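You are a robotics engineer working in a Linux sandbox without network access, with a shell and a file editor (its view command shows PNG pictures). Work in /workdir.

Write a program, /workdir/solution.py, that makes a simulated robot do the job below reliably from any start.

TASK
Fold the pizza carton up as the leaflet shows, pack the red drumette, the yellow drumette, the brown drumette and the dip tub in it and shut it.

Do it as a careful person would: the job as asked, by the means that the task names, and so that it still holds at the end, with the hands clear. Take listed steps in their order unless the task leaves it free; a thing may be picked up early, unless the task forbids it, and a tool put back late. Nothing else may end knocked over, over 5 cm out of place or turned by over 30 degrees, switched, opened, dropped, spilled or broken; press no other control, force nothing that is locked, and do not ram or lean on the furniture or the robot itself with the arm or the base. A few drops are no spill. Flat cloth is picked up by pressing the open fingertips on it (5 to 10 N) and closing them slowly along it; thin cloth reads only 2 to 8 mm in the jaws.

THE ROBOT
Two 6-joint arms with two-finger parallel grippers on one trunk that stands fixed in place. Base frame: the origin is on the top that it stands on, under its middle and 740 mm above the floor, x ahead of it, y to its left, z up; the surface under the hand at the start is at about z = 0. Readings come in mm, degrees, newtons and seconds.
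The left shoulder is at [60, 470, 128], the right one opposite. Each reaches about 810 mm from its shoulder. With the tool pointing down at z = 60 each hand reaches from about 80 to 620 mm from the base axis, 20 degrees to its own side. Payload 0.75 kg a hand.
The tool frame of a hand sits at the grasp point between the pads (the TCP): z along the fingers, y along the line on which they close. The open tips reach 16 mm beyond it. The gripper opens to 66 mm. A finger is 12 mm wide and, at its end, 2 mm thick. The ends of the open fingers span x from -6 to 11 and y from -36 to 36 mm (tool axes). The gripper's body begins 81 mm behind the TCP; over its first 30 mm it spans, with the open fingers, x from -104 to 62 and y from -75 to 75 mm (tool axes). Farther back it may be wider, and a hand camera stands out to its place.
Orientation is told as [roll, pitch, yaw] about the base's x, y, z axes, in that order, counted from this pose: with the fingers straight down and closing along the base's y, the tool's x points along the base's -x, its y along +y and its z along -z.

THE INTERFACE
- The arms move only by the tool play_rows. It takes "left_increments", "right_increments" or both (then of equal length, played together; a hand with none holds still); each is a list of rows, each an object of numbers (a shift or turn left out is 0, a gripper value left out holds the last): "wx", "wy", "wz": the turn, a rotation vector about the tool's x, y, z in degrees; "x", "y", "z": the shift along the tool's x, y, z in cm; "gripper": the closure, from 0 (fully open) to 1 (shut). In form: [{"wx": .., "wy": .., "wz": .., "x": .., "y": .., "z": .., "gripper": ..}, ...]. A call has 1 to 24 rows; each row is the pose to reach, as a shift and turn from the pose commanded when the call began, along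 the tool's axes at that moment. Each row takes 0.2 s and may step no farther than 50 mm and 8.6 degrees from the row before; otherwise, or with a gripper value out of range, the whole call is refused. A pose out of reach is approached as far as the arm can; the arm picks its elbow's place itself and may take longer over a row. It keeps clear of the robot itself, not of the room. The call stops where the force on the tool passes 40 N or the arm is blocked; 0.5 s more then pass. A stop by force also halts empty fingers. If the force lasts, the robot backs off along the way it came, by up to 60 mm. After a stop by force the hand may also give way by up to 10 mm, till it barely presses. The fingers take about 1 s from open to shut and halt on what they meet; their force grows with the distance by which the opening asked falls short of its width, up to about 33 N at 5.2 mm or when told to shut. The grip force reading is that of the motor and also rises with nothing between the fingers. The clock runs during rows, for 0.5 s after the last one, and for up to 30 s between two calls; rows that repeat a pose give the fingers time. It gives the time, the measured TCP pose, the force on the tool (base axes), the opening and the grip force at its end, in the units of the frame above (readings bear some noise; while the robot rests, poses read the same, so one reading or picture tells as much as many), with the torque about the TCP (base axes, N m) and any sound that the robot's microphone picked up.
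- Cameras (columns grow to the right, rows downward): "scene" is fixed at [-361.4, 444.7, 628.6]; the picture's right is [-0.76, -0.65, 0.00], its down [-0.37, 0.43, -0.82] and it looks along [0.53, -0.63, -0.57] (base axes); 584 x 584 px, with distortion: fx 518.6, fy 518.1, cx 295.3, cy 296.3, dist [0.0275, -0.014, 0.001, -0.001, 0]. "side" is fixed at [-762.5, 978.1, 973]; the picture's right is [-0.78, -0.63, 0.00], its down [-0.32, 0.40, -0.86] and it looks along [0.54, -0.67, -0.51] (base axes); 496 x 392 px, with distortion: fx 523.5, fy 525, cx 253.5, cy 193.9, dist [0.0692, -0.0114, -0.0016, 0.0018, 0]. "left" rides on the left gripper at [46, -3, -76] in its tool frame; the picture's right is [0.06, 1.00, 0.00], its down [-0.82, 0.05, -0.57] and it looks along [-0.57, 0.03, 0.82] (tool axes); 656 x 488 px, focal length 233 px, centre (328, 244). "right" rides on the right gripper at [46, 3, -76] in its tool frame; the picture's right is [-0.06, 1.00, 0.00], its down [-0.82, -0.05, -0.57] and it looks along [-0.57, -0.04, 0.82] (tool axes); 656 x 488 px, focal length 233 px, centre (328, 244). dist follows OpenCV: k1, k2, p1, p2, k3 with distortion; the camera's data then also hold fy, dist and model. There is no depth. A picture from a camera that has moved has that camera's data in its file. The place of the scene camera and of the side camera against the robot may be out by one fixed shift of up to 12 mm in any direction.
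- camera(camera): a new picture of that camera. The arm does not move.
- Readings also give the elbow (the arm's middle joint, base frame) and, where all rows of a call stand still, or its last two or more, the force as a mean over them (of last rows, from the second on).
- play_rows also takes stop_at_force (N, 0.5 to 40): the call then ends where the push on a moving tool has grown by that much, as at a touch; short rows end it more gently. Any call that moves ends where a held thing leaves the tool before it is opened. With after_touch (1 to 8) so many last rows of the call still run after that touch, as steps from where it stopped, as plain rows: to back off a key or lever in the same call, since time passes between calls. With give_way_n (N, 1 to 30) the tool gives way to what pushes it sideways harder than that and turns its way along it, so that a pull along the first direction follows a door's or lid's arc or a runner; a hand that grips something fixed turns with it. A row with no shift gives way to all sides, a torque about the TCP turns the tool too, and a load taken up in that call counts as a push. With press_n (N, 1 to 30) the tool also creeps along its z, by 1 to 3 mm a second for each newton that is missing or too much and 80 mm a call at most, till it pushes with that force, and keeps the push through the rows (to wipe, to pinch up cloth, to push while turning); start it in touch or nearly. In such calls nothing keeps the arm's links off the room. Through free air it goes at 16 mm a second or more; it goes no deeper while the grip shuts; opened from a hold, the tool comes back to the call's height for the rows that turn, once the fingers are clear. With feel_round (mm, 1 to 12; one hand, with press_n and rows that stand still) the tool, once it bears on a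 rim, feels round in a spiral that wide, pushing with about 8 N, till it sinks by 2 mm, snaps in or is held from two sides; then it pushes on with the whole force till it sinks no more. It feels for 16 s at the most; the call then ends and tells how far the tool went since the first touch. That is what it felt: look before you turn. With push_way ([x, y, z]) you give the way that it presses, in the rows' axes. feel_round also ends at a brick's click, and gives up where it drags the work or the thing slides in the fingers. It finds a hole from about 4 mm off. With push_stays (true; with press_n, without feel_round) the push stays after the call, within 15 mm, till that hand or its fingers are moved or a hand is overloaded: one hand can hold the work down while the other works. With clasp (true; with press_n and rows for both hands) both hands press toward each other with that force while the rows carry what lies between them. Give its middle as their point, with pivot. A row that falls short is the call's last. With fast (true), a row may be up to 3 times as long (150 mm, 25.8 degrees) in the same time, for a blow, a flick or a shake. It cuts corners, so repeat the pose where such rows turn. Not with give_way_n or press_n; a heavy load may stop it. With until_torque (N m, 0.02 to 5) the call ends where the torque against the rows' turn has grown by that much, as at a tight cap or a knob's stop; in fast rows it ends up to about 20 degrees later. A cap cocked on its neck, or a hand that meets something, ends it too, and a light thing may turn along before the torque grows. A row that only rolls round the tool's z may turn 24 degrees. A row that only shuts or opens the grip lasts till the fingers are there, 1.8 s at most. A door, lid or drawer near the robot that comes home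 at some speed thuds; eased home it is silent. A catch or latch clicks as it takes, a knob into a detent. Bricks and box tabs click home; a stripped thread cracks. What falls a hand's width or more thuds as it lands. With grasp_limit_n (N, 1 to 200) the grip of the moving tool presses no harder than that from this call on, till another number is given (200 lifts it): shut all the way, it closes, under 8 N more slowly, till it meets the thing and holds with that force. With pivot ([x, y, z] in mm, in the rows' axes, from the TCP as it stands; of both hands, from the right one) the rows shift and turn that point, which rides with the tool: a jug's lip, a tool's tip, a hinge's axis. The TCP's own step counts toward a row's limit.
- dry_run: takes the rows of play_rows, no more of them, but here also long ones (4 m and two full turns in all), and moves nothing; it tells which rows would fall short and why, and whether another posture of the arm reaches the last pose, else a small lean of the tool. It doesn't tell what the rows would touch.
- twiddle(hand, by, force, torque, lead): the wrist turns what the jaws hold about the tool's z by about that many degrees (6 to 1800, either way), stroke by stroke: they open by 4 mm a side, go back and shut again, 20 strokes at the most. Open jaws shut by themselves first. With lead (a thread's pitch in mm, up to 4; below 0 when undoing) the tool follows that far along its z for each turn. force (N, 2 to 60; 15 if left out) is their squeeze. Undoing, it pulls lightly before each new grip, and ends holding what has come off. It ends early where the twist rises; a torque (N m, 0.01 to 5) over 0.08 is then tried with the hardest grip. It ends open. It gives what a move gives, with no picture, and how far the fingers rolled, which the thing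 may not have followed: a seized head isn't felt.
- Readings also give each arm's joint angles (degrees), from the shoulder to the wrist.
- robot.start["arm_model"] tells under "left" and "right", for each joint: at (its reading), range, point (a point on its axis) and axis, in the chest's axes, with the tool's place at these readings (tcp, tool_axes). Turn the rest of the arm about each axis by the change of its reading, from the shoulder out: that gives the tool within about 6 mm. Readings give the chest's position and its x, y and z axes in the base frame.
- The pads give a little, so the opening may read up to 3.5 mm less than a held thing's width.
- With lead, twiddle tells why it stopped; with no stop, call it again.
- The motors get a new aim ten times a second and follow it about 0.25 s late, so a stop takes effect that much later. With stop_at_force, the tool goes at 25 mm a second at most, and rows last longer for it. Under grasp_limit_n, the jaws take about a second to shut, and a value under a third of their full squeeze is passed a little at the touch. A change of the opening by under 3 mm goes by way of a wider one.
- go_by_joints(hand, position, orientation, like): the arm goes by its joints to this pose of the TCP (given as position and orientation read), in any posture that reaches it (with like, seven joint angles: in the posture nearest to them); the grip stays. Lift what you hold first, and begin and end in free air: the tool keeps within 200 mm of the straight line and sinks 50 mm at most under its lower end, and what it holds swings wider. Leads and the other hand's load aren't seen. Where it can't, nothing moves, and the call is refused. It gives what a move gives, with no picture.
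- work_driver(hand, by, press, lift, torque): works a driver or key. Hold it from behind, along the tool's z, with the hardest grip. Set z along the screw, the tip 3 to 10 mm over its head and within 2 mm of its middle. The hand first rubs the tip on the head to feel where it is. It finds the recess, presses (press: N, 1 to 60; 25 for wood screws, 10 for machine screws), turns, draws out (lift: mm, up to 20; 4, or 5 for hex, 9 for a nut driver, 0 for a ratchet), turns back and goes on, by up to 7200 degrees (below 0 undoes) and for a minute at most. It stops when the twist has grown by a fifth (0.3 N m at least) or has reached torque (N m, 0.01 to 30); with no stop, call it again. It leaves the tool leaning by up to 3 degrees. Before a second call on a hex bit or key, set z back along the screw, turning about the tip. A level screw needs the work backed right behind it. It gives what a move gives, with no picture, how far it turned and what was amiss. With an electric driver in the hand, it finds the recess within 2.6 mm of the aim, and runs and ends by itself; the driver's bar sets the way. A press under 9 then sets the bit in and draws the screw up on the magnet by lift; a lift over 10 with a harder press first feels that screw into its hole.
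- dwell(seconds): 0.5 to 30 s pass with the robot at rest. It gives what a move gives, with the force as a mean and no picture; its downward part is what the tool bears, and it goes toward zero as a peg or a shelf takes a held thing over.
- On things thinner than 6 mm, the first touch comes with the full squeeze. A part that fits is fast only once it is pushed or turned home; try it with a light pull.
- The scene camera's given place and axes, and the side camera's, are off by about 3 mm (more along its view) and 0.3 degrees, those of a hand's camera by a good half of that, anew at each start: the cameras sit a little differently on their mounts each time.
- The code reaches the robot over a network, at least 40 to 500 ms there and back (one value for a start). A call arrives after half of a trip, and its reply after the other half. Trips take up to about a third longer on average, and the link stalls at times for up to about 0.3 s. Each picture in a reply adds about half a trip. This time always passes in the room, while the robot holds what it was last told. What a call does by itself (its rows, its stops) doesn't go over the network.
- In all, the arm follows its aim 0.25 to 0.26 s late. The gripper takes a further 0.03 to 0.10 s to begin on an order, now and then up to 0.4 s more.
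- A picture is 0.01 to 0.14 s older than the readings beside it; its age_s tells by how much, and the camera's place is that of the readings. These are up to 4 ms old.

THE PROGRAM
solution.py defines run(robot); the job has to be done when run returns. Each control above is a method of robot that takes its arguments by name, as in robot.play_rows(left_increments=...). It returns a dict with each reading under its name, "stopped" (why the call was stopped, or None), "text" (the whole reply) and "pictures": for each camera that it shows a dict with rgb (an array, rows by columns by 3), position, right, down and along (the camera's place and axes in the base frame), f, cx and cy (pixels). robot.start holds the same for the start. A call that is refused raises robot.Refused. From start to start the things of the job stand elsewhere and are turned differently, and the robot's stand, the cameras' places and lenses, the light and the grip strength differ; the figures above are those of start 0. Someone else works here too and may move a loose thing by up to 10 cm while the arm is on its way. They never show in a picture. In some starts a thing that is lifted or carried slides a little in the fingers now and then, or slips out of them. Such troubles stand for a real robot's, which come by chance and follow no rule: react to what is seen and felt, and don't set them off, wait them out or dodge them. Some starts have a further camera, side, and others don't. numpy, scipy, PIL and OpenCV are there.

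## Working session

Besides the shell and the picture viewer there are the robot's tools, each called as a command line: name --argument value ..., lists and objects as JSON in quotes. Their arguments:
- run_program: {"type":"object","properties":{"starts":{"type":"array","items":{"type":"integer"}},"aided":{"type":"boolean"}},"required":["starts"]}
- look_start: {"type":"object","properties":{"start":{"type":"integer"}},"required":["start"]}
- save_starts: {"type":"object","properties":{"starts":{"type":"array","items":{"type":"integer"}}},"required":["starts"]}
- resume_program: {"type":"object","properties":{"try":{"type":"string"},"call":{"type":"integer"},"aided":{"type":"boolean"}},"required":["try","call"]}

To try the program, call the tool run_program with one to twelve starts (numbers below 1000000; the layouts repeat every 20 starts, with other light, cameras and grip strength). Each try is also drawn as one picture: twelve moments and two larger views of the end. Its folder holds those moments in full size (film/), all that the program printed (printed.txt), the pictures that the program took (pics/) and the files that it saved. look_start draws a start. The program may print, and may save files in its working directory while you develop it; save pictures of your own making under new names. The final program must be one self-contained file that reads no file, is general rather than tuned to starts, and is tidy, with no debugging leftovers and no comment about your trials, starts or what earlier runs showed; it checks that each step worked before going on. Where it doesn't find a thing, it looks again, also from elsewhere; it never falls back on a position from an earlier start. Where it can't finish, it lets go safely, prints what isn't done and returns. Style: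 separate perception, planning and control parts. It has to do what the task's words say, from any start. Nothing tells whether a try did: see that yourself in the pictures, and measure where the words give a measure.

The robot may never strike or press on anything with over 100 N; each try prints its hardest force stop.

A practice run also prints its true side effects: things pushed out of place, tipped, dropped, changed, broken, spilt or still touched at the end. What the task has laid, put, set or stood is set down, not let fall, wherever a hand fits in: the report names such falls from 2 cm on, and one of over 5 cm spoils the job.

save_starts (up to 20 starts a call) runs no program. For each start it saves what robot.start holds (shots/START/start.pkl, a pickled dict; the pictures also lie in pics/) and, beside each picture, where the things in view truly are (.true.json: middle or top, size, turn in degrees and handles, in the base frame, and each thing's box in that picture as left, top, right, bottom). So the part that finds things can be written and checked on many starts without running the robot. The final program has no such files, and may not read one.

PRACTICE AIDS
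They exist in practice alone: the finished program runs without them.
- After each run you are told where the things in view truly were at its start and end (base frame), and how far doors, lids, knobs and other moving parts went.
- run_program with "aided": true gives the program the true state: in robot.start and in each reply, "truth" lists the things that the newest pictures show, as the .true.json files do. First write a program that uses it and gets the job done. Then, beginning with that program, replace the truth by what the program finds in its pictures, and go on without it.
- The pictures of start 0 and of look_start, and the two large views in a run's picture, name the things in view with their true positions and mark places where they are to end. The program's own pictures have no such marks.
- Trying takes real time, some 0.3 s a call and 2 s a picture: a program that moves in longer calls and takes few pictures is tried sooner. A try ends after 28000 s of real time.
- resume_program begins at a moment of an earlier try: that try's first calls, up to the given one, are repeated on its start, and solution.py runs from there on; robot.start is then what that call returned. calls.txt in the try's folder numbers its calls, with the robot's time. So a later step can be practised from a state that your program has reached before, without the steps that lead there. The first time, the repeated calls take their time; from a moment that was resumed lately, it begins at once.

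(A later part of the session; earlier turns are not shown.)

run_program --starts '[63,66,72,73,77,82,85,87,89,90]' --aided true

```text
start 63: the program ran to its end; ended at 1677 s after 711 calls; force stops 1, the hardest at 40 N; side effects: none; picture: runs/101_start63/film.png
truly, at the start (base frame, mm): pizza carton middle [135.0, -239.0, 2.0], turned 179.0 degrees; red drumette middle [171.0, 93.0, 18.0], turned 101.0 degrees; pizza carton inside top [135.0, -241.0, 3.0], turned 179.0 degrees; yellow drumette middle [231.0, 108.0, 19.0], turned -77.0 degrees; brown drumette middle [290.0, 124.0, 18.0], turned 109.0 degrees; dip tub middle [333.0, -114.0, 17.0], turned -118.0 degrees; oblong dish middle [231.0, 108.0, 6.0], turned 105.0 degrees; pizza carton left side middle [251.0, -240.0, 2.0], turned to 0.0 degrees (shut 90.0, open 0.0); pizza carton left back ear middle [249.0, -351.0, 2.0], turned to 0.0 degrees (shut 90.0, open 0.0); pizza carton left front ear middle [252.0, -128.0, 2.0], turned to -0.0 degrees (shut 90.0, open 0.0); leaflet middle [551.0, -169.0, 133.0], turned -110.0 degrees; pizza carton inner wall middle [137.0, -74.0, 2.0], turned to 0.0 degrees (shut 90.0, open 0.0); pizza carton back wall middle [134.0, -350.0, 2.0], turned to -0.0 degrees (shut 90.0, open 0.0); pizza carton left lid wing middle [238.0, -460.0, 2.0], turned to 0.0 degrees (shut 90.0, open 0.0); pizza carton wall top middle [136.0, -101.0, 2.0], turned to -0.0 degrees (shut 90.0, open 0.0); pizza carton front wall middle [136.0, -129.0, 2.0], turned to -0.0 degrees (shut 90.0, open 0.0)
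truly, at the end (base frame, mm): pizza carton middle [266.0, -106.0, 2.0], turned 174.0 degrees; red drumette middle [320.0, -87.0, 17.0], turned -99.0 degrees; pizza carton inside top [266.0, -108.0, 3.0], turned 174.0 degrees; yellow drumette middle [269.0, -78.0, 18.0], turned 85.0 degrees; brown drumette middle [220.0, -84.0, 17.0], turned -98.0 degrees; dip tub middle [244.0, -136.0, 20.0], turned 58.0 degrees; oblong dish middle [231.0, 108.0, 6.0], turned 105.0 degrees; pizza carton wall top middle [275.0, -23.0, 50.0], turned to 90.0 degrees (shut 90.0, open 0.0); pizza carton right front ear middle [213.0, -17.0, 26.0], turned to 89.6 degrees (shut 90.0, open 0.0); pizza carton front wall middle [275.0, -20.0, 26.0], turned to 89.4 degrees (shut 90.0, open 0.0); pizza carton inner wall middle [275.0, -27.0, 26.0], turned to 89.1 degrees (shut 90.0, open 0.0); pizza carton lid flap middle [272.0, -54.0, 65.0], turned to 61.3 degrees (shut 90.0, open 0.0)
truly, parts that move: pizza carton left side turns from 90 (shut) to 0 (open) degrees: 0 at the start, 0 to 131 on the way, 89.1 at the end; pizza carton left back ear turns from 90 (shut) to 0 (open) degrees: 0 at the start, -0.4 to 172 on the way, 172 at the end; pizza carton left front ear turns from 90 (shut) to 0 (open) degrees: -0 at the start, -0 to 111.5 on the way, 89.6 at the end; pizza carton inner wall turns from 90 (shut) to 0 (open) degrees: 0 at the start, 0 to 109.1 on the way, 89.1 at the end; pizza carton back wall turns from 90 (shut) to 0 (open) degrees: -0 at the start, -1.5 to 86.2 on the way, 48 at the end; pizza carton left lid wing turns from 90 (shut) to 0 (open) degrees: 0 at the start, 0 to 172 on the way, 109 at the end; pizza carton wall top turns from 90 (shut) to 0 (open) degrees: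 -0 at the start, -0 to 98.2 on the way, 90 at the end; pizza carton front wall turns from 90 (shut) to 0 (open) degrees: -0 at the start, -0 to 97.2 on the way, 89.4 at the end

start 66: the program ran to its end; ended at 1590 s after 762 calls; force stops 0; side effects: none; picture: runs/101_start66/film.png
truly, at the start (base frame, mm): pizza carton middle [9.0, -194.0, 2.0], turned 164.0 degrees; red drumette middle [102.0, 170.0, 18.0], turned 95.0 degrees; pizza carton inside top [8.0, -195.0, 3.0], turned 164.0 degrees; yellow drumette middle [164.0, 179.0, 19.0], turned -83.0 degrees; brown drumette middle [224.0, 189.0, 18.0], turned 103.0 degrees; dip tub middle [301.0, 50.0, 17.0], turned 42.0 degrees; pizza carton left front ear middle [150.0, -117.0, 2.0], turned to -0.0 degrees (shut 90.0, open 0.0); leaflet middle [371.0, -299.0, 133.0], turned -77.0 degrees; pizza carton inner wall middle [53.0, -35.0, 2.0], turned to -0.0 degrees (shut 90.0, open 0.0); oblong dish middle [163.0, 180.0, 6.0], turned 99.0 degrees; pizza carton wall top middle [46.0, -61.0, 2.0], turned to -0.0 degrees (shut 90.0, open 0.0); pizza carton front wall middle [39.0, -87.0, 2.0], turned to -0.0 degrees (shut 90.0, open 0.0); pizza carton left side middle [120.0, -225.0, 2.0], turned to 0.0 degrees (shut 90.0, open 0.0); pizza carton left back ear middle [90.0, -331.0, 2.0], turned to 0.0 degrees (shut 90.0, open 0.0); pizza carton right front ear middle [-72.0, -54.0, 2.0], turned to -0.0 degrees (shut 90.0, open 0.0)
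truly, at the end (base frame, mm): pizza carton middle [347.0, 80.0, 2.0], turned -19.0 degrees; red drumette middle [296.0, 76.0, 17.0], turned 70.0 degrees; pizza carton inside top [348.0, 81.0, 3.0], turned -19.0 degrees; yellow drumette middle [340.0, 60.0, 18.0], turned -109.0 degrees; brown drumette middle [384.0, 45.0, 17.0], turned 76.0 degrees; dip tub middle [383.0, 114.0, 20.0], turned 53.0 degrees; pizza carton left back ear middle [313.0, 180.0, 26.0], turned to 89.5 degrees (shut 90.0, open 0.0); oblong dish middle [154.0, 186.0, 6.0], turned 87.0 degrees; pizza carton left lid wing middle [267.0, 110.0, 30.0], turned to 94.2 degrees (shut 90.0, open 0.0); pizza carton left side middle [260.0, 109.0, 26.0], turned to 89.2 degrees (shut 90.0, open 0.0); pizza carton back wall middle [375.0, 162.0, 26.0], turned to 88.8 degrees (shut 90.0, open 0.0); pizza carton lid middle [349.0, 85.0, 49.0], turned to 91.8 degrees (shut 90.0, open 0.0); pizza carton right back ear middle [435.0, 138.0, 26.0], turned to 89.5 degrees (shut 90.0, open 0.0); pizza carton left front ear middle [261.0, 21.0, 26.0], turned to 89.6 degrees (shut 90.0, open 0.0); pizza carton wall top middle [321.0, 1.0, 50.0], turned to 83.9 degrees (shut 90.0, open 0.0); pizza carton lid flap middle [323.0, 8.0, 28.0], turned to 88.2 degrees (shut 90.0, open 0.0)
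truly, parts that move: pizza carton left front ear turns from 90 (shut) to 0 (open) degrees: -0 at the start, -0.5 to 127.6 on the way, 89.6 at the end; pizza carton inner wall turns from 90 (shut) to 0 (open) degrees: -0 at the start, -0 to 110.1 on the way, 95.2 at the end; pizza carton wall top turns from 90 (shut) to 0 (open) degrees: -0 at the start, -0.1 to 98.5 on the way, 83.9 at the end; pizza carton front wall turns from 90 (shut) to 0 (open) degrees: -0 at the start, -0 to 95.3 on the way, 89.4 at the end; pizza carton left side turns from 90 (shut) to 0 (open) degrees: 0 at the start, 0 to 133.2 on the way, 89.2 at the end; pizza carton left back ear turns from 90 (shut) to 0 (open) degrees: 0 at the start, -0.4 to 89.8 on the way, 89.5 at the end; pizza carton right front ear turns from 90 (shut) to 0 (open) degrees: -0 at the start, -0.1 to 119.5 on the way, 89.6 at the end; pizza carton back wall turns from 90 (shut) to 0 (open) degrees: -0 at the start, -0.4 to 89 on the way, 88.8 at the end

start 72: the program ran to its end; ended at 848 s after 459 calls; force stops 0; side effects: none; picture: runs/101_start72/film.png
truly, at the start (base frame, mm): pizza carton middle [93.0, -258.0, 2.0], turned 160.0 degrees; red drumette middle [281.0, 227.0, 18.0], turned -9.0 degrees; pizza carton inside top [92.0, -260.0, 3.0], turned 160.0 degrees; yellow drumette middle [276.0, 165.0, 19.0], turned 173.0 degrees; brown drumette middle [271.0, 104.0, 18.0], turned -1.0 degrees; dip tub middle [339.0, -183.0, 17.0], turned 67.0 degrees; oblong dish middle [276.0, 166.0, 6.0], turned -5.0 degrees; leaflet middle [505.0, -333.0, 133.0], turned -87.0 degrees; pizza carton left front ear middle [240.0, -192.0, 2.0], turned to -0.0 degrees (shut 90.0,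 open 0.0); pizza carton left side middle [202.0, -298.0, 2.0], turned to 0.0 degrees (shut 90.0, open 0.0); pizza carton inner wall middle [149.0, -103.0, 2.0], turned to 0.0 degrees (shut 90.0, open 0.0); pizza carton wall top middle [140.0, -128.0, 2.0], turned to -0.0 degrees (shut 90.0, open 0.0); pizza carton front wall middle [131.0, -154.0, 2.0], turned to -0.0 degrees (shut 90.0, open 0.0); pizza carton left back ear middle [164.0, -401.0, 2.0], turned to 0.0 degrees (shut 90.0, open 0.0); pizza carton back wall middle [55.0, -362.0, 2.0], turned to -0.0 degrees (shut 90.0, open 0.0); pizza carton right front ear middle [23.0, -113.0, 2.0], turned to -0.0 degrees (shut 90.0, open 0.0)
truly, at the end (base frame, mm): pizza carton middle [237.0, -52.0, 2.0], turned 179.0 degrees; red drumette middle [281.0, 227.0, 18.0], turned -9.0 degrees; pizza carton inside top [237.0, -53.0, 3.0], turned 179.0 degrees; yellow drumette middle [276.0, 165.0, 19.0], turned 173.0 degrees; brown drumette middle [271.0, 104.0, 18.0], turned -1.0 degrees; dip tub middle [506.0, -32.0, 17.0], turned 69.0 degrees; pizza carton lid flap middle [233.0, -364.0, 15.0], turned to 41.6 degrees (shut 90.0, open 0.0); pizza carton lid middle [234.0, -268.0, 2.0], turned to 0.0 degrees (shut 90.0, open 0.0); pizza carton left lid wing middle [319.0, -272.0, 20.0], turned to 96.0 degrees (shut 90.0, open 0.0); pizza carton right lid wing middle [129.0, -270.0, 2.0], turned to 1.3 degrees (shut 90.0, open 0.0); pizza carton back wall middle [236.0, -162.0, 2.0], turned to -0.0 degrees (shut 90.0, open 0.0); leaflet middle [505.0, -333.0, 133.0], turned -87.0 degrees; pizza carton left back ear middle [301.0, -137.0, 26.0], turned to 86.4 degrees (shut 90.0, open 0.0); pizza carton right back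 ear middle [171.0, -135.0, 26.0], turned to 89.0 degrees (shut 90.0, open 0.0); oblong dish middle [276.0, 166.0, 6.0], turned -5.0 degrees; pizza carton left side middle [329.0, -53.0, 26.0], turned to 89.0 degrees (shut 90.0, open 0.0)
truly, parts that move: pizza carton left front ear turns from 90 (shut) to 0 (open) degrees: -0 at the start, -0 to 117.5 on the way, 89.6 at the end; pizza carton left side turns from 90 (shut) to 0 (open) degrees: 0 at the start, 0 to 122 on the way, 89 at the end; pizza carton inner wall turns from 90 (shut) to 0 (open) degrees: 0 at the start, 0 to 108.3 on the way, 91.3 at the end; pizza carton wall top turns from 90 (shut) to 0 (open) degrees: -0 at the start, -0 to 97.5 on the way, 87.9 at the end; pizza carton front wall turns from 90 (shut) to 0 (open) degrees: -0 at the start, -0 to 101.3 on the way, 89.4 at the end; pizza carton left back ear turns from 90 (shut) to 0 (open) degrees: 0 at the start, 0 to 87.9 on the way, 86.4 at the end; pizza carton back wall turns from 90 (shut) to 0 (open) degrees: -0 at the start, -1.3 to 1.2 on the way, -0 at the end; pizza carton right front ear turns from 90 (shut) to 0 (open) degrees: -0 at the start, -0 to 118.6 on the way, 89.6 at the end

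start 73: the program ran to its end; ended at 1243 s after 704 calls; force stops 4, the hardest at 40 N; side effects: none; picture: runs/101_start73/film.png
truly, at the start (base frame, mm): pizza carton middle [61.0, -238.0, 2.0], turned -177.0 degrees; red drumette middle [313.0, 77.0, 18.0], turned 18.0 degrees; pizza carton inside top [61.0, -240.0, 3.0], turned -177.0 degrees; yellow drumette middle [336.0, 19.0, 19.0], turned -160.0 degrees; brown drumette middle [360.0, -37.0, 18.0], turned 26.0 degrees; dip tub middle [142.0, 21.0, 17.0], turned -104.0 degrees; leaflet middle [413.0, -375.0, 133.0], turned -88.0 degrees; pizza carton left back ear middle [182.0, -343.0, 2.0], turned to 0.0 degrees (shut 90.0, open 0.0); pizza carton left side middle [177.0, -233.0, 2.0], turned to 0.0 degrees (shut 90.0, open 0.0); pizza carton left lid wing middle [177.0, -452.0, 2.0], turned to 0.0 degrees (shut 90.0, open 0.0); pizza carton left front ear middle [171.0, -120.0, 2.0], turned to -0.0 degrees (shut 90.0, open 0.0); pizza carton back wall middle [66.0, -349.0, 2.0], turned to -0.0 degrees (shut 90.0, open 0.0); pizza carton lid middle [71.0, -454.0, 2.0], turned to 0.0 degrees (shut 90.0, open 0.0); pizza carton front wall middle [56.0, -127.0, 2.0], turned to -0.0 degrees (shut 90.0, open 0.0); oblong dish middle [336.0, 20.0, 6.0], turned 22.0 degrees; pizza carton wall top middle [55.0, -100.0, 2.0], turned to -0.0 degrees (shut 90.0, open 0.0)
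truly, at the end (base frame, mm): pizza carton middle [130.0, 126.0, 2.0], turned -30.0 degrees; red drumette middle [76.0, 129.0, 17.0], turned 59.0 degrees; pizza carton inside top [131.0, 128.0, 3.0], turned -30.0 degrees; yellow drumette middle [116.0, 102.0, 18.0], turned -120.0 degrees; brown drumette middle [158.0, 86.0, 17.0], turned 58.0 degrees; dip tub middle [176.0, 155.0, 20.0], turned 76.0 degrees; pizza carton back wall middle [174.0, 201.0, 26.0], turned to 89.6 degrees (shut 90.0, open 0.0); pizza carton left back ear middle [116.0, 231.0, 26.0], turned to 89.6 degrees (shut 90.0, open 0.0); pizza carton right back ear middle [228.0, 166.0, 26.0], turned to 89.5 degrees (shut 90.0, open 0.0); pizza carton lid middle [133.0, 131.0, 48.0], turned to 91.8 degrees (shut 90.0, open 0.0); pizza carton left lid wing middle [57.0, 172.0, 29.0], turned to 93.1 degrees (shut 90.0, open 0.0); pizza carton left side middle [51.0, 172.0, 26.0], turned to 89.3 degrees (shut 90.0, open 0.0); pizza carton right lid wing middle [205.0, 86.0, 29.0], turned to 95.9 degrees (shut 90.0, open 0.0); pizza carton right side middle [210.0, 80.0, 26.0], turned to 89.3 degrees (shut 90.0, open 0.0); pizza carton wall top middle [88.0, 54.0, 50.0], turned to 89.5 degrees (shut 90.0, open 0.0); pizza carton inner wall middle [90.0, 57.0, 26.0], turned to 89.7 degrees (shut 90.0, open 0.0)
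truly, parts that move: pizza carton left back ear turns from 90 (shut) to 0 (open) degrees: 0 at the start, -0.8 to 89.6 on the way, 89.6 at the end; pizza carton left side turns from 90 (shut) to 0 (open) degrees: 0 at the start, 0 to 132.1 on the way, 89.3 at the end; pizza carton left lid wing turns from 90 (shut) to 0 (open) degrees: 0 at the start, 0 to 172 on the way, 93.1 at the end; pizza carton left front ear turns from 90 (shut) to 0 (open) degrees: -0 at the start, -0.2 to 129.5 on the way, 89.6 at the end; pizza carton back wall turns from 90 (shut) to 0 (open) degrees: -0 at the start, -0.6 to 89.9 on the way, 89.6 at the end; pizza carton lid turns from 90 (shut) to 0 (open) degrees: 0 at the start, -1 to 91.8 on the way, 91.8 at the end; pizza carton front wall turns from 90 (shut) to 0 (open) degrees: -0 at the start, -0 to 97.8 on the way, 89.4 at the end; pizza carton wall top turns from 90 (shut) to 0 (open) degrees: -0 at the start, -0 to 98 on the way, 89.5 at the end

start 77: the program ran to its end; ended at 432 s after 235 calls; force stops 0; side effects: none; picture: runs/101_start77/film.png
truly, at the start (base frame, mm): pizza carton middle [142.0, -191.0, 2.0], turned -159.0 degrees; red drumette middle [309.0, 193.0, 18.0], turned -4.0 degrees; pizza carton inside top [143.0, -193.0, 3.0], turned -159.0 degrees; yellow drumette middle [309.0, 130.0, 19.0], turned 178.0 degrees; brown drumette middle [310.0, 70.0, 18.0], turned 4.0 degrees; dip tub middle [354.0, -98.0, 17.0], turned -83.0 degrees; oblong dish middle [310.0, 131.0, 6.0], turned 0.0 degrees; pizza carton left side middle [251.0, -150.0, 2.0], turned to 0.0 degrees (shut 90.0, open 0.0); pizza carton left back ear middle [289.0, -254.0, 2.0], turned to 0.0 degrees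 (shut 90.0, open 0.0); pizza carton left front ear middle [211.0, -45.0, 2.0], turned to -0.0 degrees (shut 90.0, open 0.0); leaflet middle [525.0, -262.0, 133.0], turned -99.0 degrees; pizza carton back wall middle [181.0, -295.0, 2.0], turned to -0.0 degrees (shut 90.0, open 0.0); pizza carton left lid wing middle [319.0, -359.0, 2.0], turned to 0.0 degrees (shut 90.0, open 0.0); pizza carton lid middle [219.0, -394.0, 2.0], turned to 0.0 degrees (shut 90.0, open 0.0); pizza carton front wall middle [103.0, -88.0, 2.0], turned to -0.0 degrees (shut 90.0, open 0.0); pizza carton inner wall middle [84.0, -37.0, 2.0], turned to 0.0 degrees (shut 90.0, open 0.0)
truly, at the end (base frame, mm): pizza carton middle [280.0, -129.0, 2.0], turned 176.0 degrees; red drumette middle [309.0, 193.0, 18.0], turned -4.0 degrees; pizza carton inside top [280.0, -131.0, 3.0], turned 176.0 degrees; yellow drumette middle [309.0, 130.0, 19.0], turned 178.0 degrees; brown drumette middle [310.0, 70.0, 18.0], turned 4.0 degrees; dip tub middle [95.0, 127.0, 17.0], turned -22.0 degrees; pizza carton left side middle [371.0, -136.0, 26.0], turned to 90.9 degrees (shut 90.0, open 0.0); pizza carton left front ear middle [349.0, -51.0, 25.0], turned to 89.6 degrees (shut 90.0, open 0.0); pizza carton right front ear middle [224.0, -41.0, 26.0], turned to 89.6 degrees (shut 90.0, open 0.0); pizza carton wall top middle [287.0, -46.0, 50.0], turned to 80.3 degrees (shut 90.0, open 0.0); pizza carton inner wall middle [287.0, -50.0, 27.0], turned to 98.7 degrees (shut 90.0, open 0.0); pizza carton front wall middle [287.0, -43.0, 26.0], turned to 89.5 degrees (shut 90.0, open 0.0); pizza carton left back ear middle [363.0, -246.0, 25.0], turned to -0.5 degrees (shut 90.0, open 0.0); pizza carton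 right side middle [189.0, -122.0, 26.0], turned to 89.1 degrees (shut 90.0, open 0.0); pizza carton back wall middle [272.0, -240.0, 2.0], turned to 0.0 degrees (shut 90.0, open 0.0); leaflet middle [525.0, -262.0, 133.0], turned -99.0 degrees
truly, parts that move: pizza carton left side turns from 90 (shut) to 0 (open) degrees: 0 at the start, 0 to 133.6 on the way, 90.9 at the end; pizza carton left back ear turns from 90 (shut) to 0 (open) degrees: 0 at the start, -0.6 to 0 on the way, -0.5 at the end; pizza carton left front ear turns from 90 (shut) to 0 (open) degrees: -0 at the start, -0.2 to 119.1 on the way, 89.6 at the end; pizza carton back wall turns from 90 (shut) to 0 (open) degrees: -0 at the start, -0.4 to 1.1 on the way, 0 at the end; pizza carton left lid wing turns from 90 (shut) to 0 (open) degrees: 0 at the start, 0 to 0.9 on the way, 0.9 at the end; pizza carton lid turns from 90 (shut) to 0 (open) degrees: 0 at the start, -0.2 to 0.2 on the way, -0.2 at the end; pizza carton front wall turns from 90 (shut) to 0 (open) degrees: -0 at the start, -0 to 95.6 on the way, 89.5 at the end; pizza carton inner wall turns from 90 (shut) to 0 (open) degrees: 0 at the start, 0 to 110.5 on the way, 98.7 at the end

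start 82: the program ran to its end; ended at 1201 s after 598 calls; force stops 1, the hardest at 43 N; side effects: none; picture: runs/101_start82/film.png
truly, at the start (base frame, mm): pizza carton middle [94.0, -240.0, 2.0], turned -162.0 degrees; red drumette middle [275.0, 386.0, 18.0], turned -31.0 degrees; pizza carton inside top [95.0, -241.0, 3.0], turned -162.0 degrees; yellow drumette middle [246.0, 331.0, 19.0], turned 151.0 degrees; brown drumette middle [219.0, 276.0, 18.0], turned -23.0 degrees; dip tub middle [238.0, 18.0, 17.0], turned -55.0 degrees; pizza carton left lid wing middle [261.0, -417.0, 2.0], turned to 0.0 degrees (shut 90.0, open 0.0); pizza carton lid flap middle [190.0, -542.0, 2.0], turned to 0.0 degrees (shut 90.0, open 0.0); pizza carton left back ear middle [238.0, -310.0, 2.0], turned to 0.0 degrees (shut 90.0, open 0.0); oblong dish middle [247.0, 331.0, 6.0], turned -27.0 degrees; pizza carton lid middle [160.0, -446.0, 2.0], turned to 0.0 degrees (shut 90.0, open 0.0); leaflet middle [452.0, -141.0, 133.0], turned -93.0 degrees; pizza carton back wall middle [128.0, -345.0, 2.0], turned to -0.0 degrees (shut 90.0, open 0.0); pizza carton left side middle [205.0, -205.0, 2.0], turned to 0.0 degrees (shut 90.0, open 0.0); pizza carton right back ear middle [17.0, -379.0, 2.0], turned to 0.0 degrees (shut 90.0, open 0.0)
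truly, at the end (base frame, mm): pizza carton middle [223.0, -39.0, 2.0], turned -179.0 degrees; red drumette middle [269.0, -19.0, 17.0], turned -86.0 degrees; pizza carton inside top [223.0, -41.0, 3.0], turned -179.0 degrees; yellow drumette middle [222.0, -15.0, 18.0], turned 91.0 degrees; brown drumette middle [175.0, -18.0, 17.0], turned -94.0 degrees; dip tub middle [199.0, -88.0, 20.0], turned -146.0 degrees; oblong dish middle [247.0, 331.0, 6.0], turned -27.0 degrees; pizza carton wall top middle [221.0, 44.0, 50.0], turned to 89.6 degrees (shut 90.0, open 0.0); pizza carton front wall middle [221.0, 47.0, 26.0], turned to 89.4 degrees (shut 90.0, open 0.0); pizza carton inner wall middle [221.0, 40.0, 26.0], turned to 89.5 degrees (shut 90.0, open 0.0); pizza carton lid flap middle [221.0, 36.0, 30.0], turned to 87.1 degrees (shut 90.0, open 0.0); pizza carton right front ear middle [158.0, 43.0, 26.0], turned to 89.6 degrees (shut 90.0, open 0.0); pizza carton left front ear middle [284.0, 45.0, 26.0], turned to 89.6 degrees (shut 90.0, open 0.0); pizza carton lid middle [223.0, -47.0, 50.0], turned to 92.5 degrees (shut 90.0, open 0.0)
truly, parts that move: pizza carton left lid wing turns from 90 (shut) to 0 (open) degrees: 0 at the start, 0 to 172 on the way, 96.6 at the end; pizza carton lid flap turns from 90 (shut) to 0 (open) degrees: 0 at the start, 0 to 112 on the way, 87.1 at the end; pizza carton left back ear turns from 90 (shut) to 0 (open) degrees: 0 at the start, -0.6 to 89.4 on the way, 89.4 at the end; pizza carton lid turns from 90 (shut) to 0 (open) degrees: 0 at the start, -0.8 to 92.5 on the way, 92.5 at the end; pizza carton back wall turns from 90 (shut) to 0 (open) degrees: -0 at the start, -1.4 to 87.4 on the way, 87.4 at the end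; pizza carton left side turns from 90 (shut) to 0 (open) degrees: 0 at the start, 0 to 132.3 on the way, 89.2 at the end; pizza carton right back ear turns from 90 (shut) to 0 (open) degrees: 0 at the start, -0.7 to 89.4 on the way, 89.4 at the end; pizza carton front wall turns from 90 (shut) to 0 (open) degrees: -0 at the start, -0 to 98.4 on the way, 89.4 at the end

start 85: the program ran to its end; ended at 1213 s after 578 calls; force stops 0; side effects: none; picture: runs/101_start85/film.png
truly, at the start (base frame, mm): pizza carton middle [79.0, -215.0, 2.0], turned 145.0 degrees; red drumette middle [259.0, 73.0, 18.0], turned 126.0 degrees; pizza carton inside top [78.0, -217.0, 3.0], turned 145.0 degrees; yellow drumette middle [307.0, 113.0, 19.0], turned -52.0 degrees; brown drumette middle [353.0, 152.0, 18.0], turned 134.0 degrees; dip tub middle [315.0, -160.0, 17.0], turned -85.0 degrees; leaflet middle [494.0, -266.0, 133.0], turned -92.0 degrees; oblong dish middle [306.0, 113.0, 6.0], turned 130.0 degrees; pizza carton left front ear middle [238.0, -190.0, 2.0], turned to -0.0 degrees (shut 90.0, open 0.0); pizza carton left side middle [173.0, -282.0, 2.0], turned to 0.0 degrees (shut 90.0, open 0.0); pizza carton inner wall middle [174.0, -80.0, 2.0], turned to -0.0 degrees (shut 90.0, open 0.0); pizza carton wall top middle [158.0, -102.0, 2.0], turned to -0.0 degrees (shut 90.0, open 0.0); pizza carton left back ear middle [110.0, -372.0, 2.0], turned to 0.0 degrees (shut 90.0, open 0.0); pizza carton front wall middle [143.0, -125.0, 2.0], turned to -0.0 degrees (shut 90.0, open 0.0); pizza carton right front ear middle [49.0, -57.0, 2.0], turned to -0.0 degrees (shut 90.0, open 0.0); pizza carton back wall middle [15.0, -306.0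, 2.0], turned to -0.0 degrees (shut 90.0, open 0.0)
truly, at the end (base frame, mm): pizza carton middle [258.0, -114.0, 2.0], turned 179.0 degrees; red drumette middle [306.0, -91.0, 17.0], turned -91.0 degrees; pizza carton inside top [258.0, -116.0, 3.0], turned 179.0 degrees; yellow drumette middle [256.0, -86.0, 18.0], turned 89.0 degrees; brown drumette middle [210.0, -90.0, 17.0], turned -90.0 degrees; dip tub middle [233.0, -161.0, 20.0], turned -86.0 degrees; oblong dish middle [306.0, 113.0, 6.0], turned 130.0 degrees; pizza carton wall top middle [260.0, -31.0, 50.0], turned to 87.2 degrees (shut 90.0, open 0.0); pizza carton right front ear middle [197.0, -30.0, 26.0], turned to 89.6 degrees (shut 90.0, open 0.0); pizza carton front wall middle [260.0, -27.0, 26.0], turned to 89.4 degrees (shut 90.0, open 0.0); pizza carton inner wall middle [260.0, -35.0, 26.0], turned to 92.0 degrees (shut 90.0, open 0.0); pizza carton lid flap middle [260.0, -38.0, 29.0], turned to 89.9 degrees (shut 90.0, open 0.0)
truly, parts that move: pizza carton left front ear turns from 90 (shut) to 0 (open) degrees: -0 at the start, -0 to 121.2 on the way, 89.6 at the end; pizza carton left side turns from 90 (shut) to 0 (open) degrees: 0 at the start, 0 to 125.2 on the way, 89.1 at the end; pizza carton inner wall turns from 90 (shut) to 0 (open) degrees: -0 at the start, -0 to 109.3 on the way, 92 at the end; pizza carton wall top turns from 90 (shut) to 0 (open) degrees: -0 at the start, -0 to 97.8 on the way, 87.2 at the end; pizza carton left back ear turns from 90 (shut) to 0 (open) degrees: 0 at the start, 0 to 87 on the way, 86.4 at the end; pizza carton front wall turns from 90 (shut) to 0 (open) degrees: -0 at the start, -0 to 98 on the way, 89.4 at the end; pizza carton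 right front ear turns from 90 (shut) to 0 (open) degrees: -0 at the start, -0 to 112 on the way, 89.6 at the end; pizza carton back wall turns from 90 (shut) to 0 (open) degrees: -0 at the start, -0.5 to 90.5 on the way, 89.9 at the end

start 87: the program ran to its end; ended at 1272 s after 649 calls; force stops 0; side effects: none; picture: runs/101_start87/film.png
truly, at the start (base frame, mm): pizza carton middle [30.0, -199.0, 2.0], turned 176.0 degrees; red drumette middle [225.0, 168.0, 18.0], turned 72.0 degrees; pizza carton inside top [30.0, -201.0, 3.0], turned 176.0 degrees; yellow drumette middle [285.0, 151.0, 19.0], turned -106.0 degrees; brown drumette middle [344.0, 137.0, 18.0], turned 80.0 degrees; dip tub middle [280.0, -161.0, 17.0], turned -22.0 degrees; oblong dish middle [284.0, 152.0, 6.0], turned 76.0 degrees; leaflet middle [515.0, -167.0, 133.0], turned -92.0 degrees; pizza carton left front ear middle [153.0, -95.0, 2.0], turned to -0.0 degrees (shut 90.0, open 0.0); pizza carton left side middle [145.0, -207.0, 2.0], turned to 0.0 degrees (shut 90.0, open 0.0); pizza carton left back ear middle [137.0, -317.0, 2.0], turned to 0.0 degrees (shut 90.0, open 0.0); pizza carton inner wall middle [42.0, -34.0, 2.0], turned to -0.0 degrees (shut 90.0, open 0.0); pizza carton wall top middle [40.0, -61.0, 2.0], turned to -0.0 degrees (shut 90.0, open 0.0); pizza carton left lid wing middle [120.0, -425.0, 2.0], turned to 0.0 degrees (shut 90.0, open 0.0); pizza carton front wall middle [38.0, -88.0, 2.0], turned to -0.0 degrees (shut 90.0, open 0.0); pizza carton back wall middle [22.0, -309.0, 2.0], turned to -0.0 degrees (shut 90.0, open 0.0)
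truly, at the end (base frame, mm): pizza carton middle [240.0, -58.0, 2.0], turned -178.0 degrees; red drumette middle [285.0, -37.0, 17.0], turned -88.0 degrees; pizza carton inside top [240.0, -60.0, 3.0], turned -178.0 degrees; yellow drumette middle [237.0, -39.0, 18.0], turned 94.0 degrees; brown drumette middle [192.0, -37.0, 17.0], turned -86.0 degrees; dip tub middle [216.0, -106.0, 20.0], turned -21.0 degrees; oblong dish middle [284.0, 152.0, 6.0], turned 76.0 degrees; pizza carton wall top middle [238.0, 25.0, 50.0], turned to 89.0 degrees (shut 90.0, open 0.0); pizza carton front wall middle [238.0, 29.0, 26.0], turned to 89.4 degrees (shut 90.0, open 0.0); pizza carton right front ear middle [175.0, 23.0, 26.0], turned to 89.6 degrees (shut 90.0, open 0.0); pizza carton inner wall middle [238.0, 21.0, 26.0], turned to 90.1 degrees (shut 90.0, open 0.0); pizza carton lid flap middle [238.0, 18.0, 23.0], turned to 87.8 degrees (shut 90.0, open 0.0); pizza carton left front ear middle [300.0, 27.0, 26.0], turned to 89.6 degrees (shut 90.0, open 0.0); pizza carton lid middle [240.0, -63.0, 46.0], turned to 92.4 degrees (shut 90.0, open 0.0)
truly, parts that move: pizza carton left front ear turns from 90 (shut) to 0 (open) degrees: -0 at the start, -0.4 to 112.2 on the way, 89.6 at the end; pizza carton left side turns from 90 (shut) to 0 (open) degrees: 0 at the start, 0 to 133 on the way, 89.4 at the end; pizza carton left back ear turns from 90 (shut) to 0 (open) degrees: 0 at the start, -0.7 to 90 on the way, 89.6 at the end; pizza carton inner wall turns from 90 (shut) to 0 (open) degrees: -0 at the start, -0 to 110 on the way, 90.1 at the end; pizza carton wall top turns from 90 (shut) to 0 (open) degrees: -0 at the start, -0 to 97.9 on the way, 89 at the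 end; pizza carton left lid wing turns from 90 (shut) to 0 (open) degrees: 0 at the start, 0 to 172 on the way, 94.4 at the end; pizza carton front wall turns from 90 (shut) to 0 (open) degrees: -0 at the start, -0.1 to 96.9 on the way, 89.4 at the end; pizza carton back wall turns from 90 (shut) to 0 (open) degrees: -0 at the start, -0.6 to 90.5 on the way, 89.9 at the end

start 89: the program ran to its end; ended at 2320 s after 1035 calls; force stops 4, the hardest at 42 N; side effects: wb dish was pushed out of place; wing box is still touched; picture: runs/101_start89/film.png
truly, at the start (base frame, mm): pizza carton middle [29.0, -210.0, 2.0], turned 177.0 degrees; red drumette middle [466.0, -69.0, 18.0], turned -90.0 degrees; pizza carton inside top [29.0, -212.0, 3.0], turned 177.0 degrees; yellow drumette middle [404.0, -72.0, 19.0], turned 92.0 degrees; brown drumette middle [343.0, -77.0, 18.0], turned -82.0 degrees; dip tub middle [224.0, 33.0, 17.0], turned -101.0 degrees; leaflet middle [424.0, -451.0, 133.0], turned -100.0 degrees; pizza carton left lid wing middle [121.0, -435.0, 2.0], turned to 0.0 degrees (shut 90.0, open 0.0); pizza carton left back ear middle [138.0, -327.0, 2.0], turned to 0.0 degrees (shut 90.0, open 0.0); pizza carton left side middle [145.0, -217.0, 2.0], turned to 0.0 degrees (shut 90.0, open 0.0); pizza carton lid middle [16.0, -426.0, 2.0], turned to 0.0 degrees (shut 90.0, open 0.0); pizza carton back wall middle [22.0, -320.0, 2.0], turned to -0.0 degrees (shut 90.0, open 0.0)
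truly, at the end (base frame, mm): pizza carton middle [220.0, -533.0, 51.0], turned 144.0 degrees; red drumette middle [272.0, -583.0, 23.0], turned 46.0 degrees; pizza carton inside top [219.0, -535.0, 53.0], turned 144.0 degrees; yellow drumette middle [282.0, -549.0, 31.0], turned 26.0 degrees; brown drumette middle [277.0, -524.0, 43.0], turned -160.0 degrees; dip tub middle [221.0, -608.0, 43.0], turned 114.0 degrees; oblong dish middle [506.0, -243.0, 6.0], turned -32.0 degrees
truly, parts that move: pizza carton left lid wing turns from 90 (shut) to 0 (open) degrees: 0 at the start, 0 to 172 on the way, 90.4 at the end; pizza carton left back ear turns from 90 (shut) to 0 (open) degrees: 0 at the start, 0 to 90.3 on the way, 85.8 at the end; pizza carton left side turns from 90 (shut) to 0 (open) degrees: 0 at the start, 0 to 131.2 on the way, 89 at the end; pizza carton lid turns from 90 (shut) to 0 (open) degrees: 0 at the start, -0.8 to 92 on the way, 49.9 at the end; pizza carton back wall turns from 90 (shut) to 0 (open) degrees: -0 at the start, -0.8 to 90.5 on the way, 46.9 at the end; pizza carton right side turns from 90 (shut) to 0 (open) degrees: -0 at the start, -0 to 131.5 on the way, 89 at the end; pizza carton right back ear turns from 90 (shut) to 0 (open) degrees: 0 at the start, -0.7 to 90.3 on the way, 85.8 at the end; pizza carton front wall turns from 90 (shut) to 0 (open) degrees: -0 at the start, -0 to 98.5 on the way, 89.4 at the end

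start 90: the program ran to its end; ended at 527 s after 317 calls; force stops 0; side effects: none; picture: runs/101_start90/film.png
truly, at the start (base frame, mm): pizza carton middle [72.0, -200.0, 2.0], turned 150.0 degrees; red drumette middle [313.0, 183.0, 18.0], turned -7.0 degrees; pizza carton inside top [71.0, -202.0, 3.0], turned 150.0 degrees; yellow drumette middle [308.0, 120.0, 19.0], turned 175.0 degrees; brown drumette middle [305.0, 59.0, 18.0], turned 1.0 degrees; dip tub middle [361.0, -101.0, 17.0], turned 12.0 degrees; oblong dish middle [309.0, 121.0, 6.0], turned -3.0 degrees; pizza carton left front ear middle [229.0, -162.0, 2.0], turned to -0.0 degrees (shut 90.0, open 0.0); pizza carton inner wall middle [156.0, -58.0, 2.0], turned to -0.0 degrees (shut 90.0, open 0.0); pizza carton left side middle [172.0, -259.0, 2.0], turned to 0.0 degrees (shut 90.0, open 0.0); leaflet middle [547.0, -188.0, 133.0], turned -91.0 degrees; pizza carton wall top middle [142.0, -81.0, 2.0], turned to -0.0 degrees (shut 90.0, open 0.0); pizza carton front wall middle [128.0, -105.0, 2.0], turned to -0.0 degrees (shut 90.0, open 0.0); pizza carton left back ear middle [116.0, -354.0, 2.0], turned to 0.0 degrees (shut 90.0, open 0.0); pizza carton back wall middle [16.0, -296.0, 2.0], turned to -0.0 degrees (shut 90.0, open 0.0); pizza carton right side middle [-28.0, -142.0, 2.0], turned to 0.0 degrees (shut 90.0, open 0.0)
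truly, at the end (base frame, mm): pizza carton middle [252.0, -118.0, 2.0], turned 178.0 degrees; red drumette middle [313.0, 183.0, 18.0], turned -7.0 degrees; pizza carton inside top [252.0, -119.0, 3.0], turned 178.0 degrees; yellow drumette middle [308.0, 120.0, 19.0], turned 175.0 degrees; brown drumette middle [305.0, 59.0, 18.0], turned 1.0 degrees; dip tub middle [476.0, 121.0, 17.0], turned -19.0 degrees; pizza carton left lid wing middle [351.0, -340.0, 2.0], turned to 0.9 degrees (shut 90.0, open 0.0); pizza carton left back ear middle [314.0, -204.0, 26.0], turned to 86.8 degrees (shut 90.0, open 0.0); pizza carton lid middle [245.0, -334.0, 2.0], turned to -0.0 degrees (shut 90.0, open 0.0); pizza carton back wall middle [249.0, -228.0, 2.0], turned to 0.0 degrees (shut 90.0, open 0.0); pizza carton lid flap middle [242.0, -435.0, 2.0], turned to 0.0 degrees (shut 90.0, open 0.0); pizza carton left side middle [344.0, -121.0, 26.0], turned to 89.0 degrees (shut 90.0, open 0.0); pizza carton right back ear middle [185.0, -201.0, 26.0], turned to 86.7 degrees (shut 90.0, open 0.0); leaflet middle [547.0, -188.0, 133.0], turned -91.0 degrees; pizza carton right lid wing middle [140.0, -334.0, 2.0], turned to 0.8 degrees (shut 90.0, open 0.0); pizza carton right side middle [160.0, -115.0, 26.0], turned to 89.2 degrees (shut 90.0, open 0.0)
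truly, parts that move: pizza carton left front ear turns from 90 (shut) to 0 (open) degrees: -0 at the start, -0.2 to 124.3 on the way, 89.6 at the end; pizza carton inner wall turns from 90 (shut) to 0 (open) degrees: -0 at the start, -0 to 110.1 on the way, 90.2 at the end; pizza carton left side turns from 90 (shut) to 0 (open) degrees: 0 at the start, 0 to 132.5 on the way, 89 at the end; pizza carton wall top turns from 90 (shut) to 0 (open) degrees: -0 at the start, -0 to 98.2 on the way, 89 at the end; pizza carton front wall turns from 90 (shut) to 0 (open) degrees: -0 at the start, -0 to 99.4 on the way, 89.4 at the end; pizza carton left back ear turns from 90 (shut) to 0 (open) degrees: 0 at the start, -0.6 to 87.4 on the way, 86.8 at the end; pizza carton back wall turns from 90 (shut) to 0 (open) degrees: -0 at the start, -1 to 0.6 on the way, 0 at the end; pizza carton right side turns from 90 (shut) to 0 (open) degrees: 0 at the start, 0 to 130.8 on the way, 89.2 at the end
```

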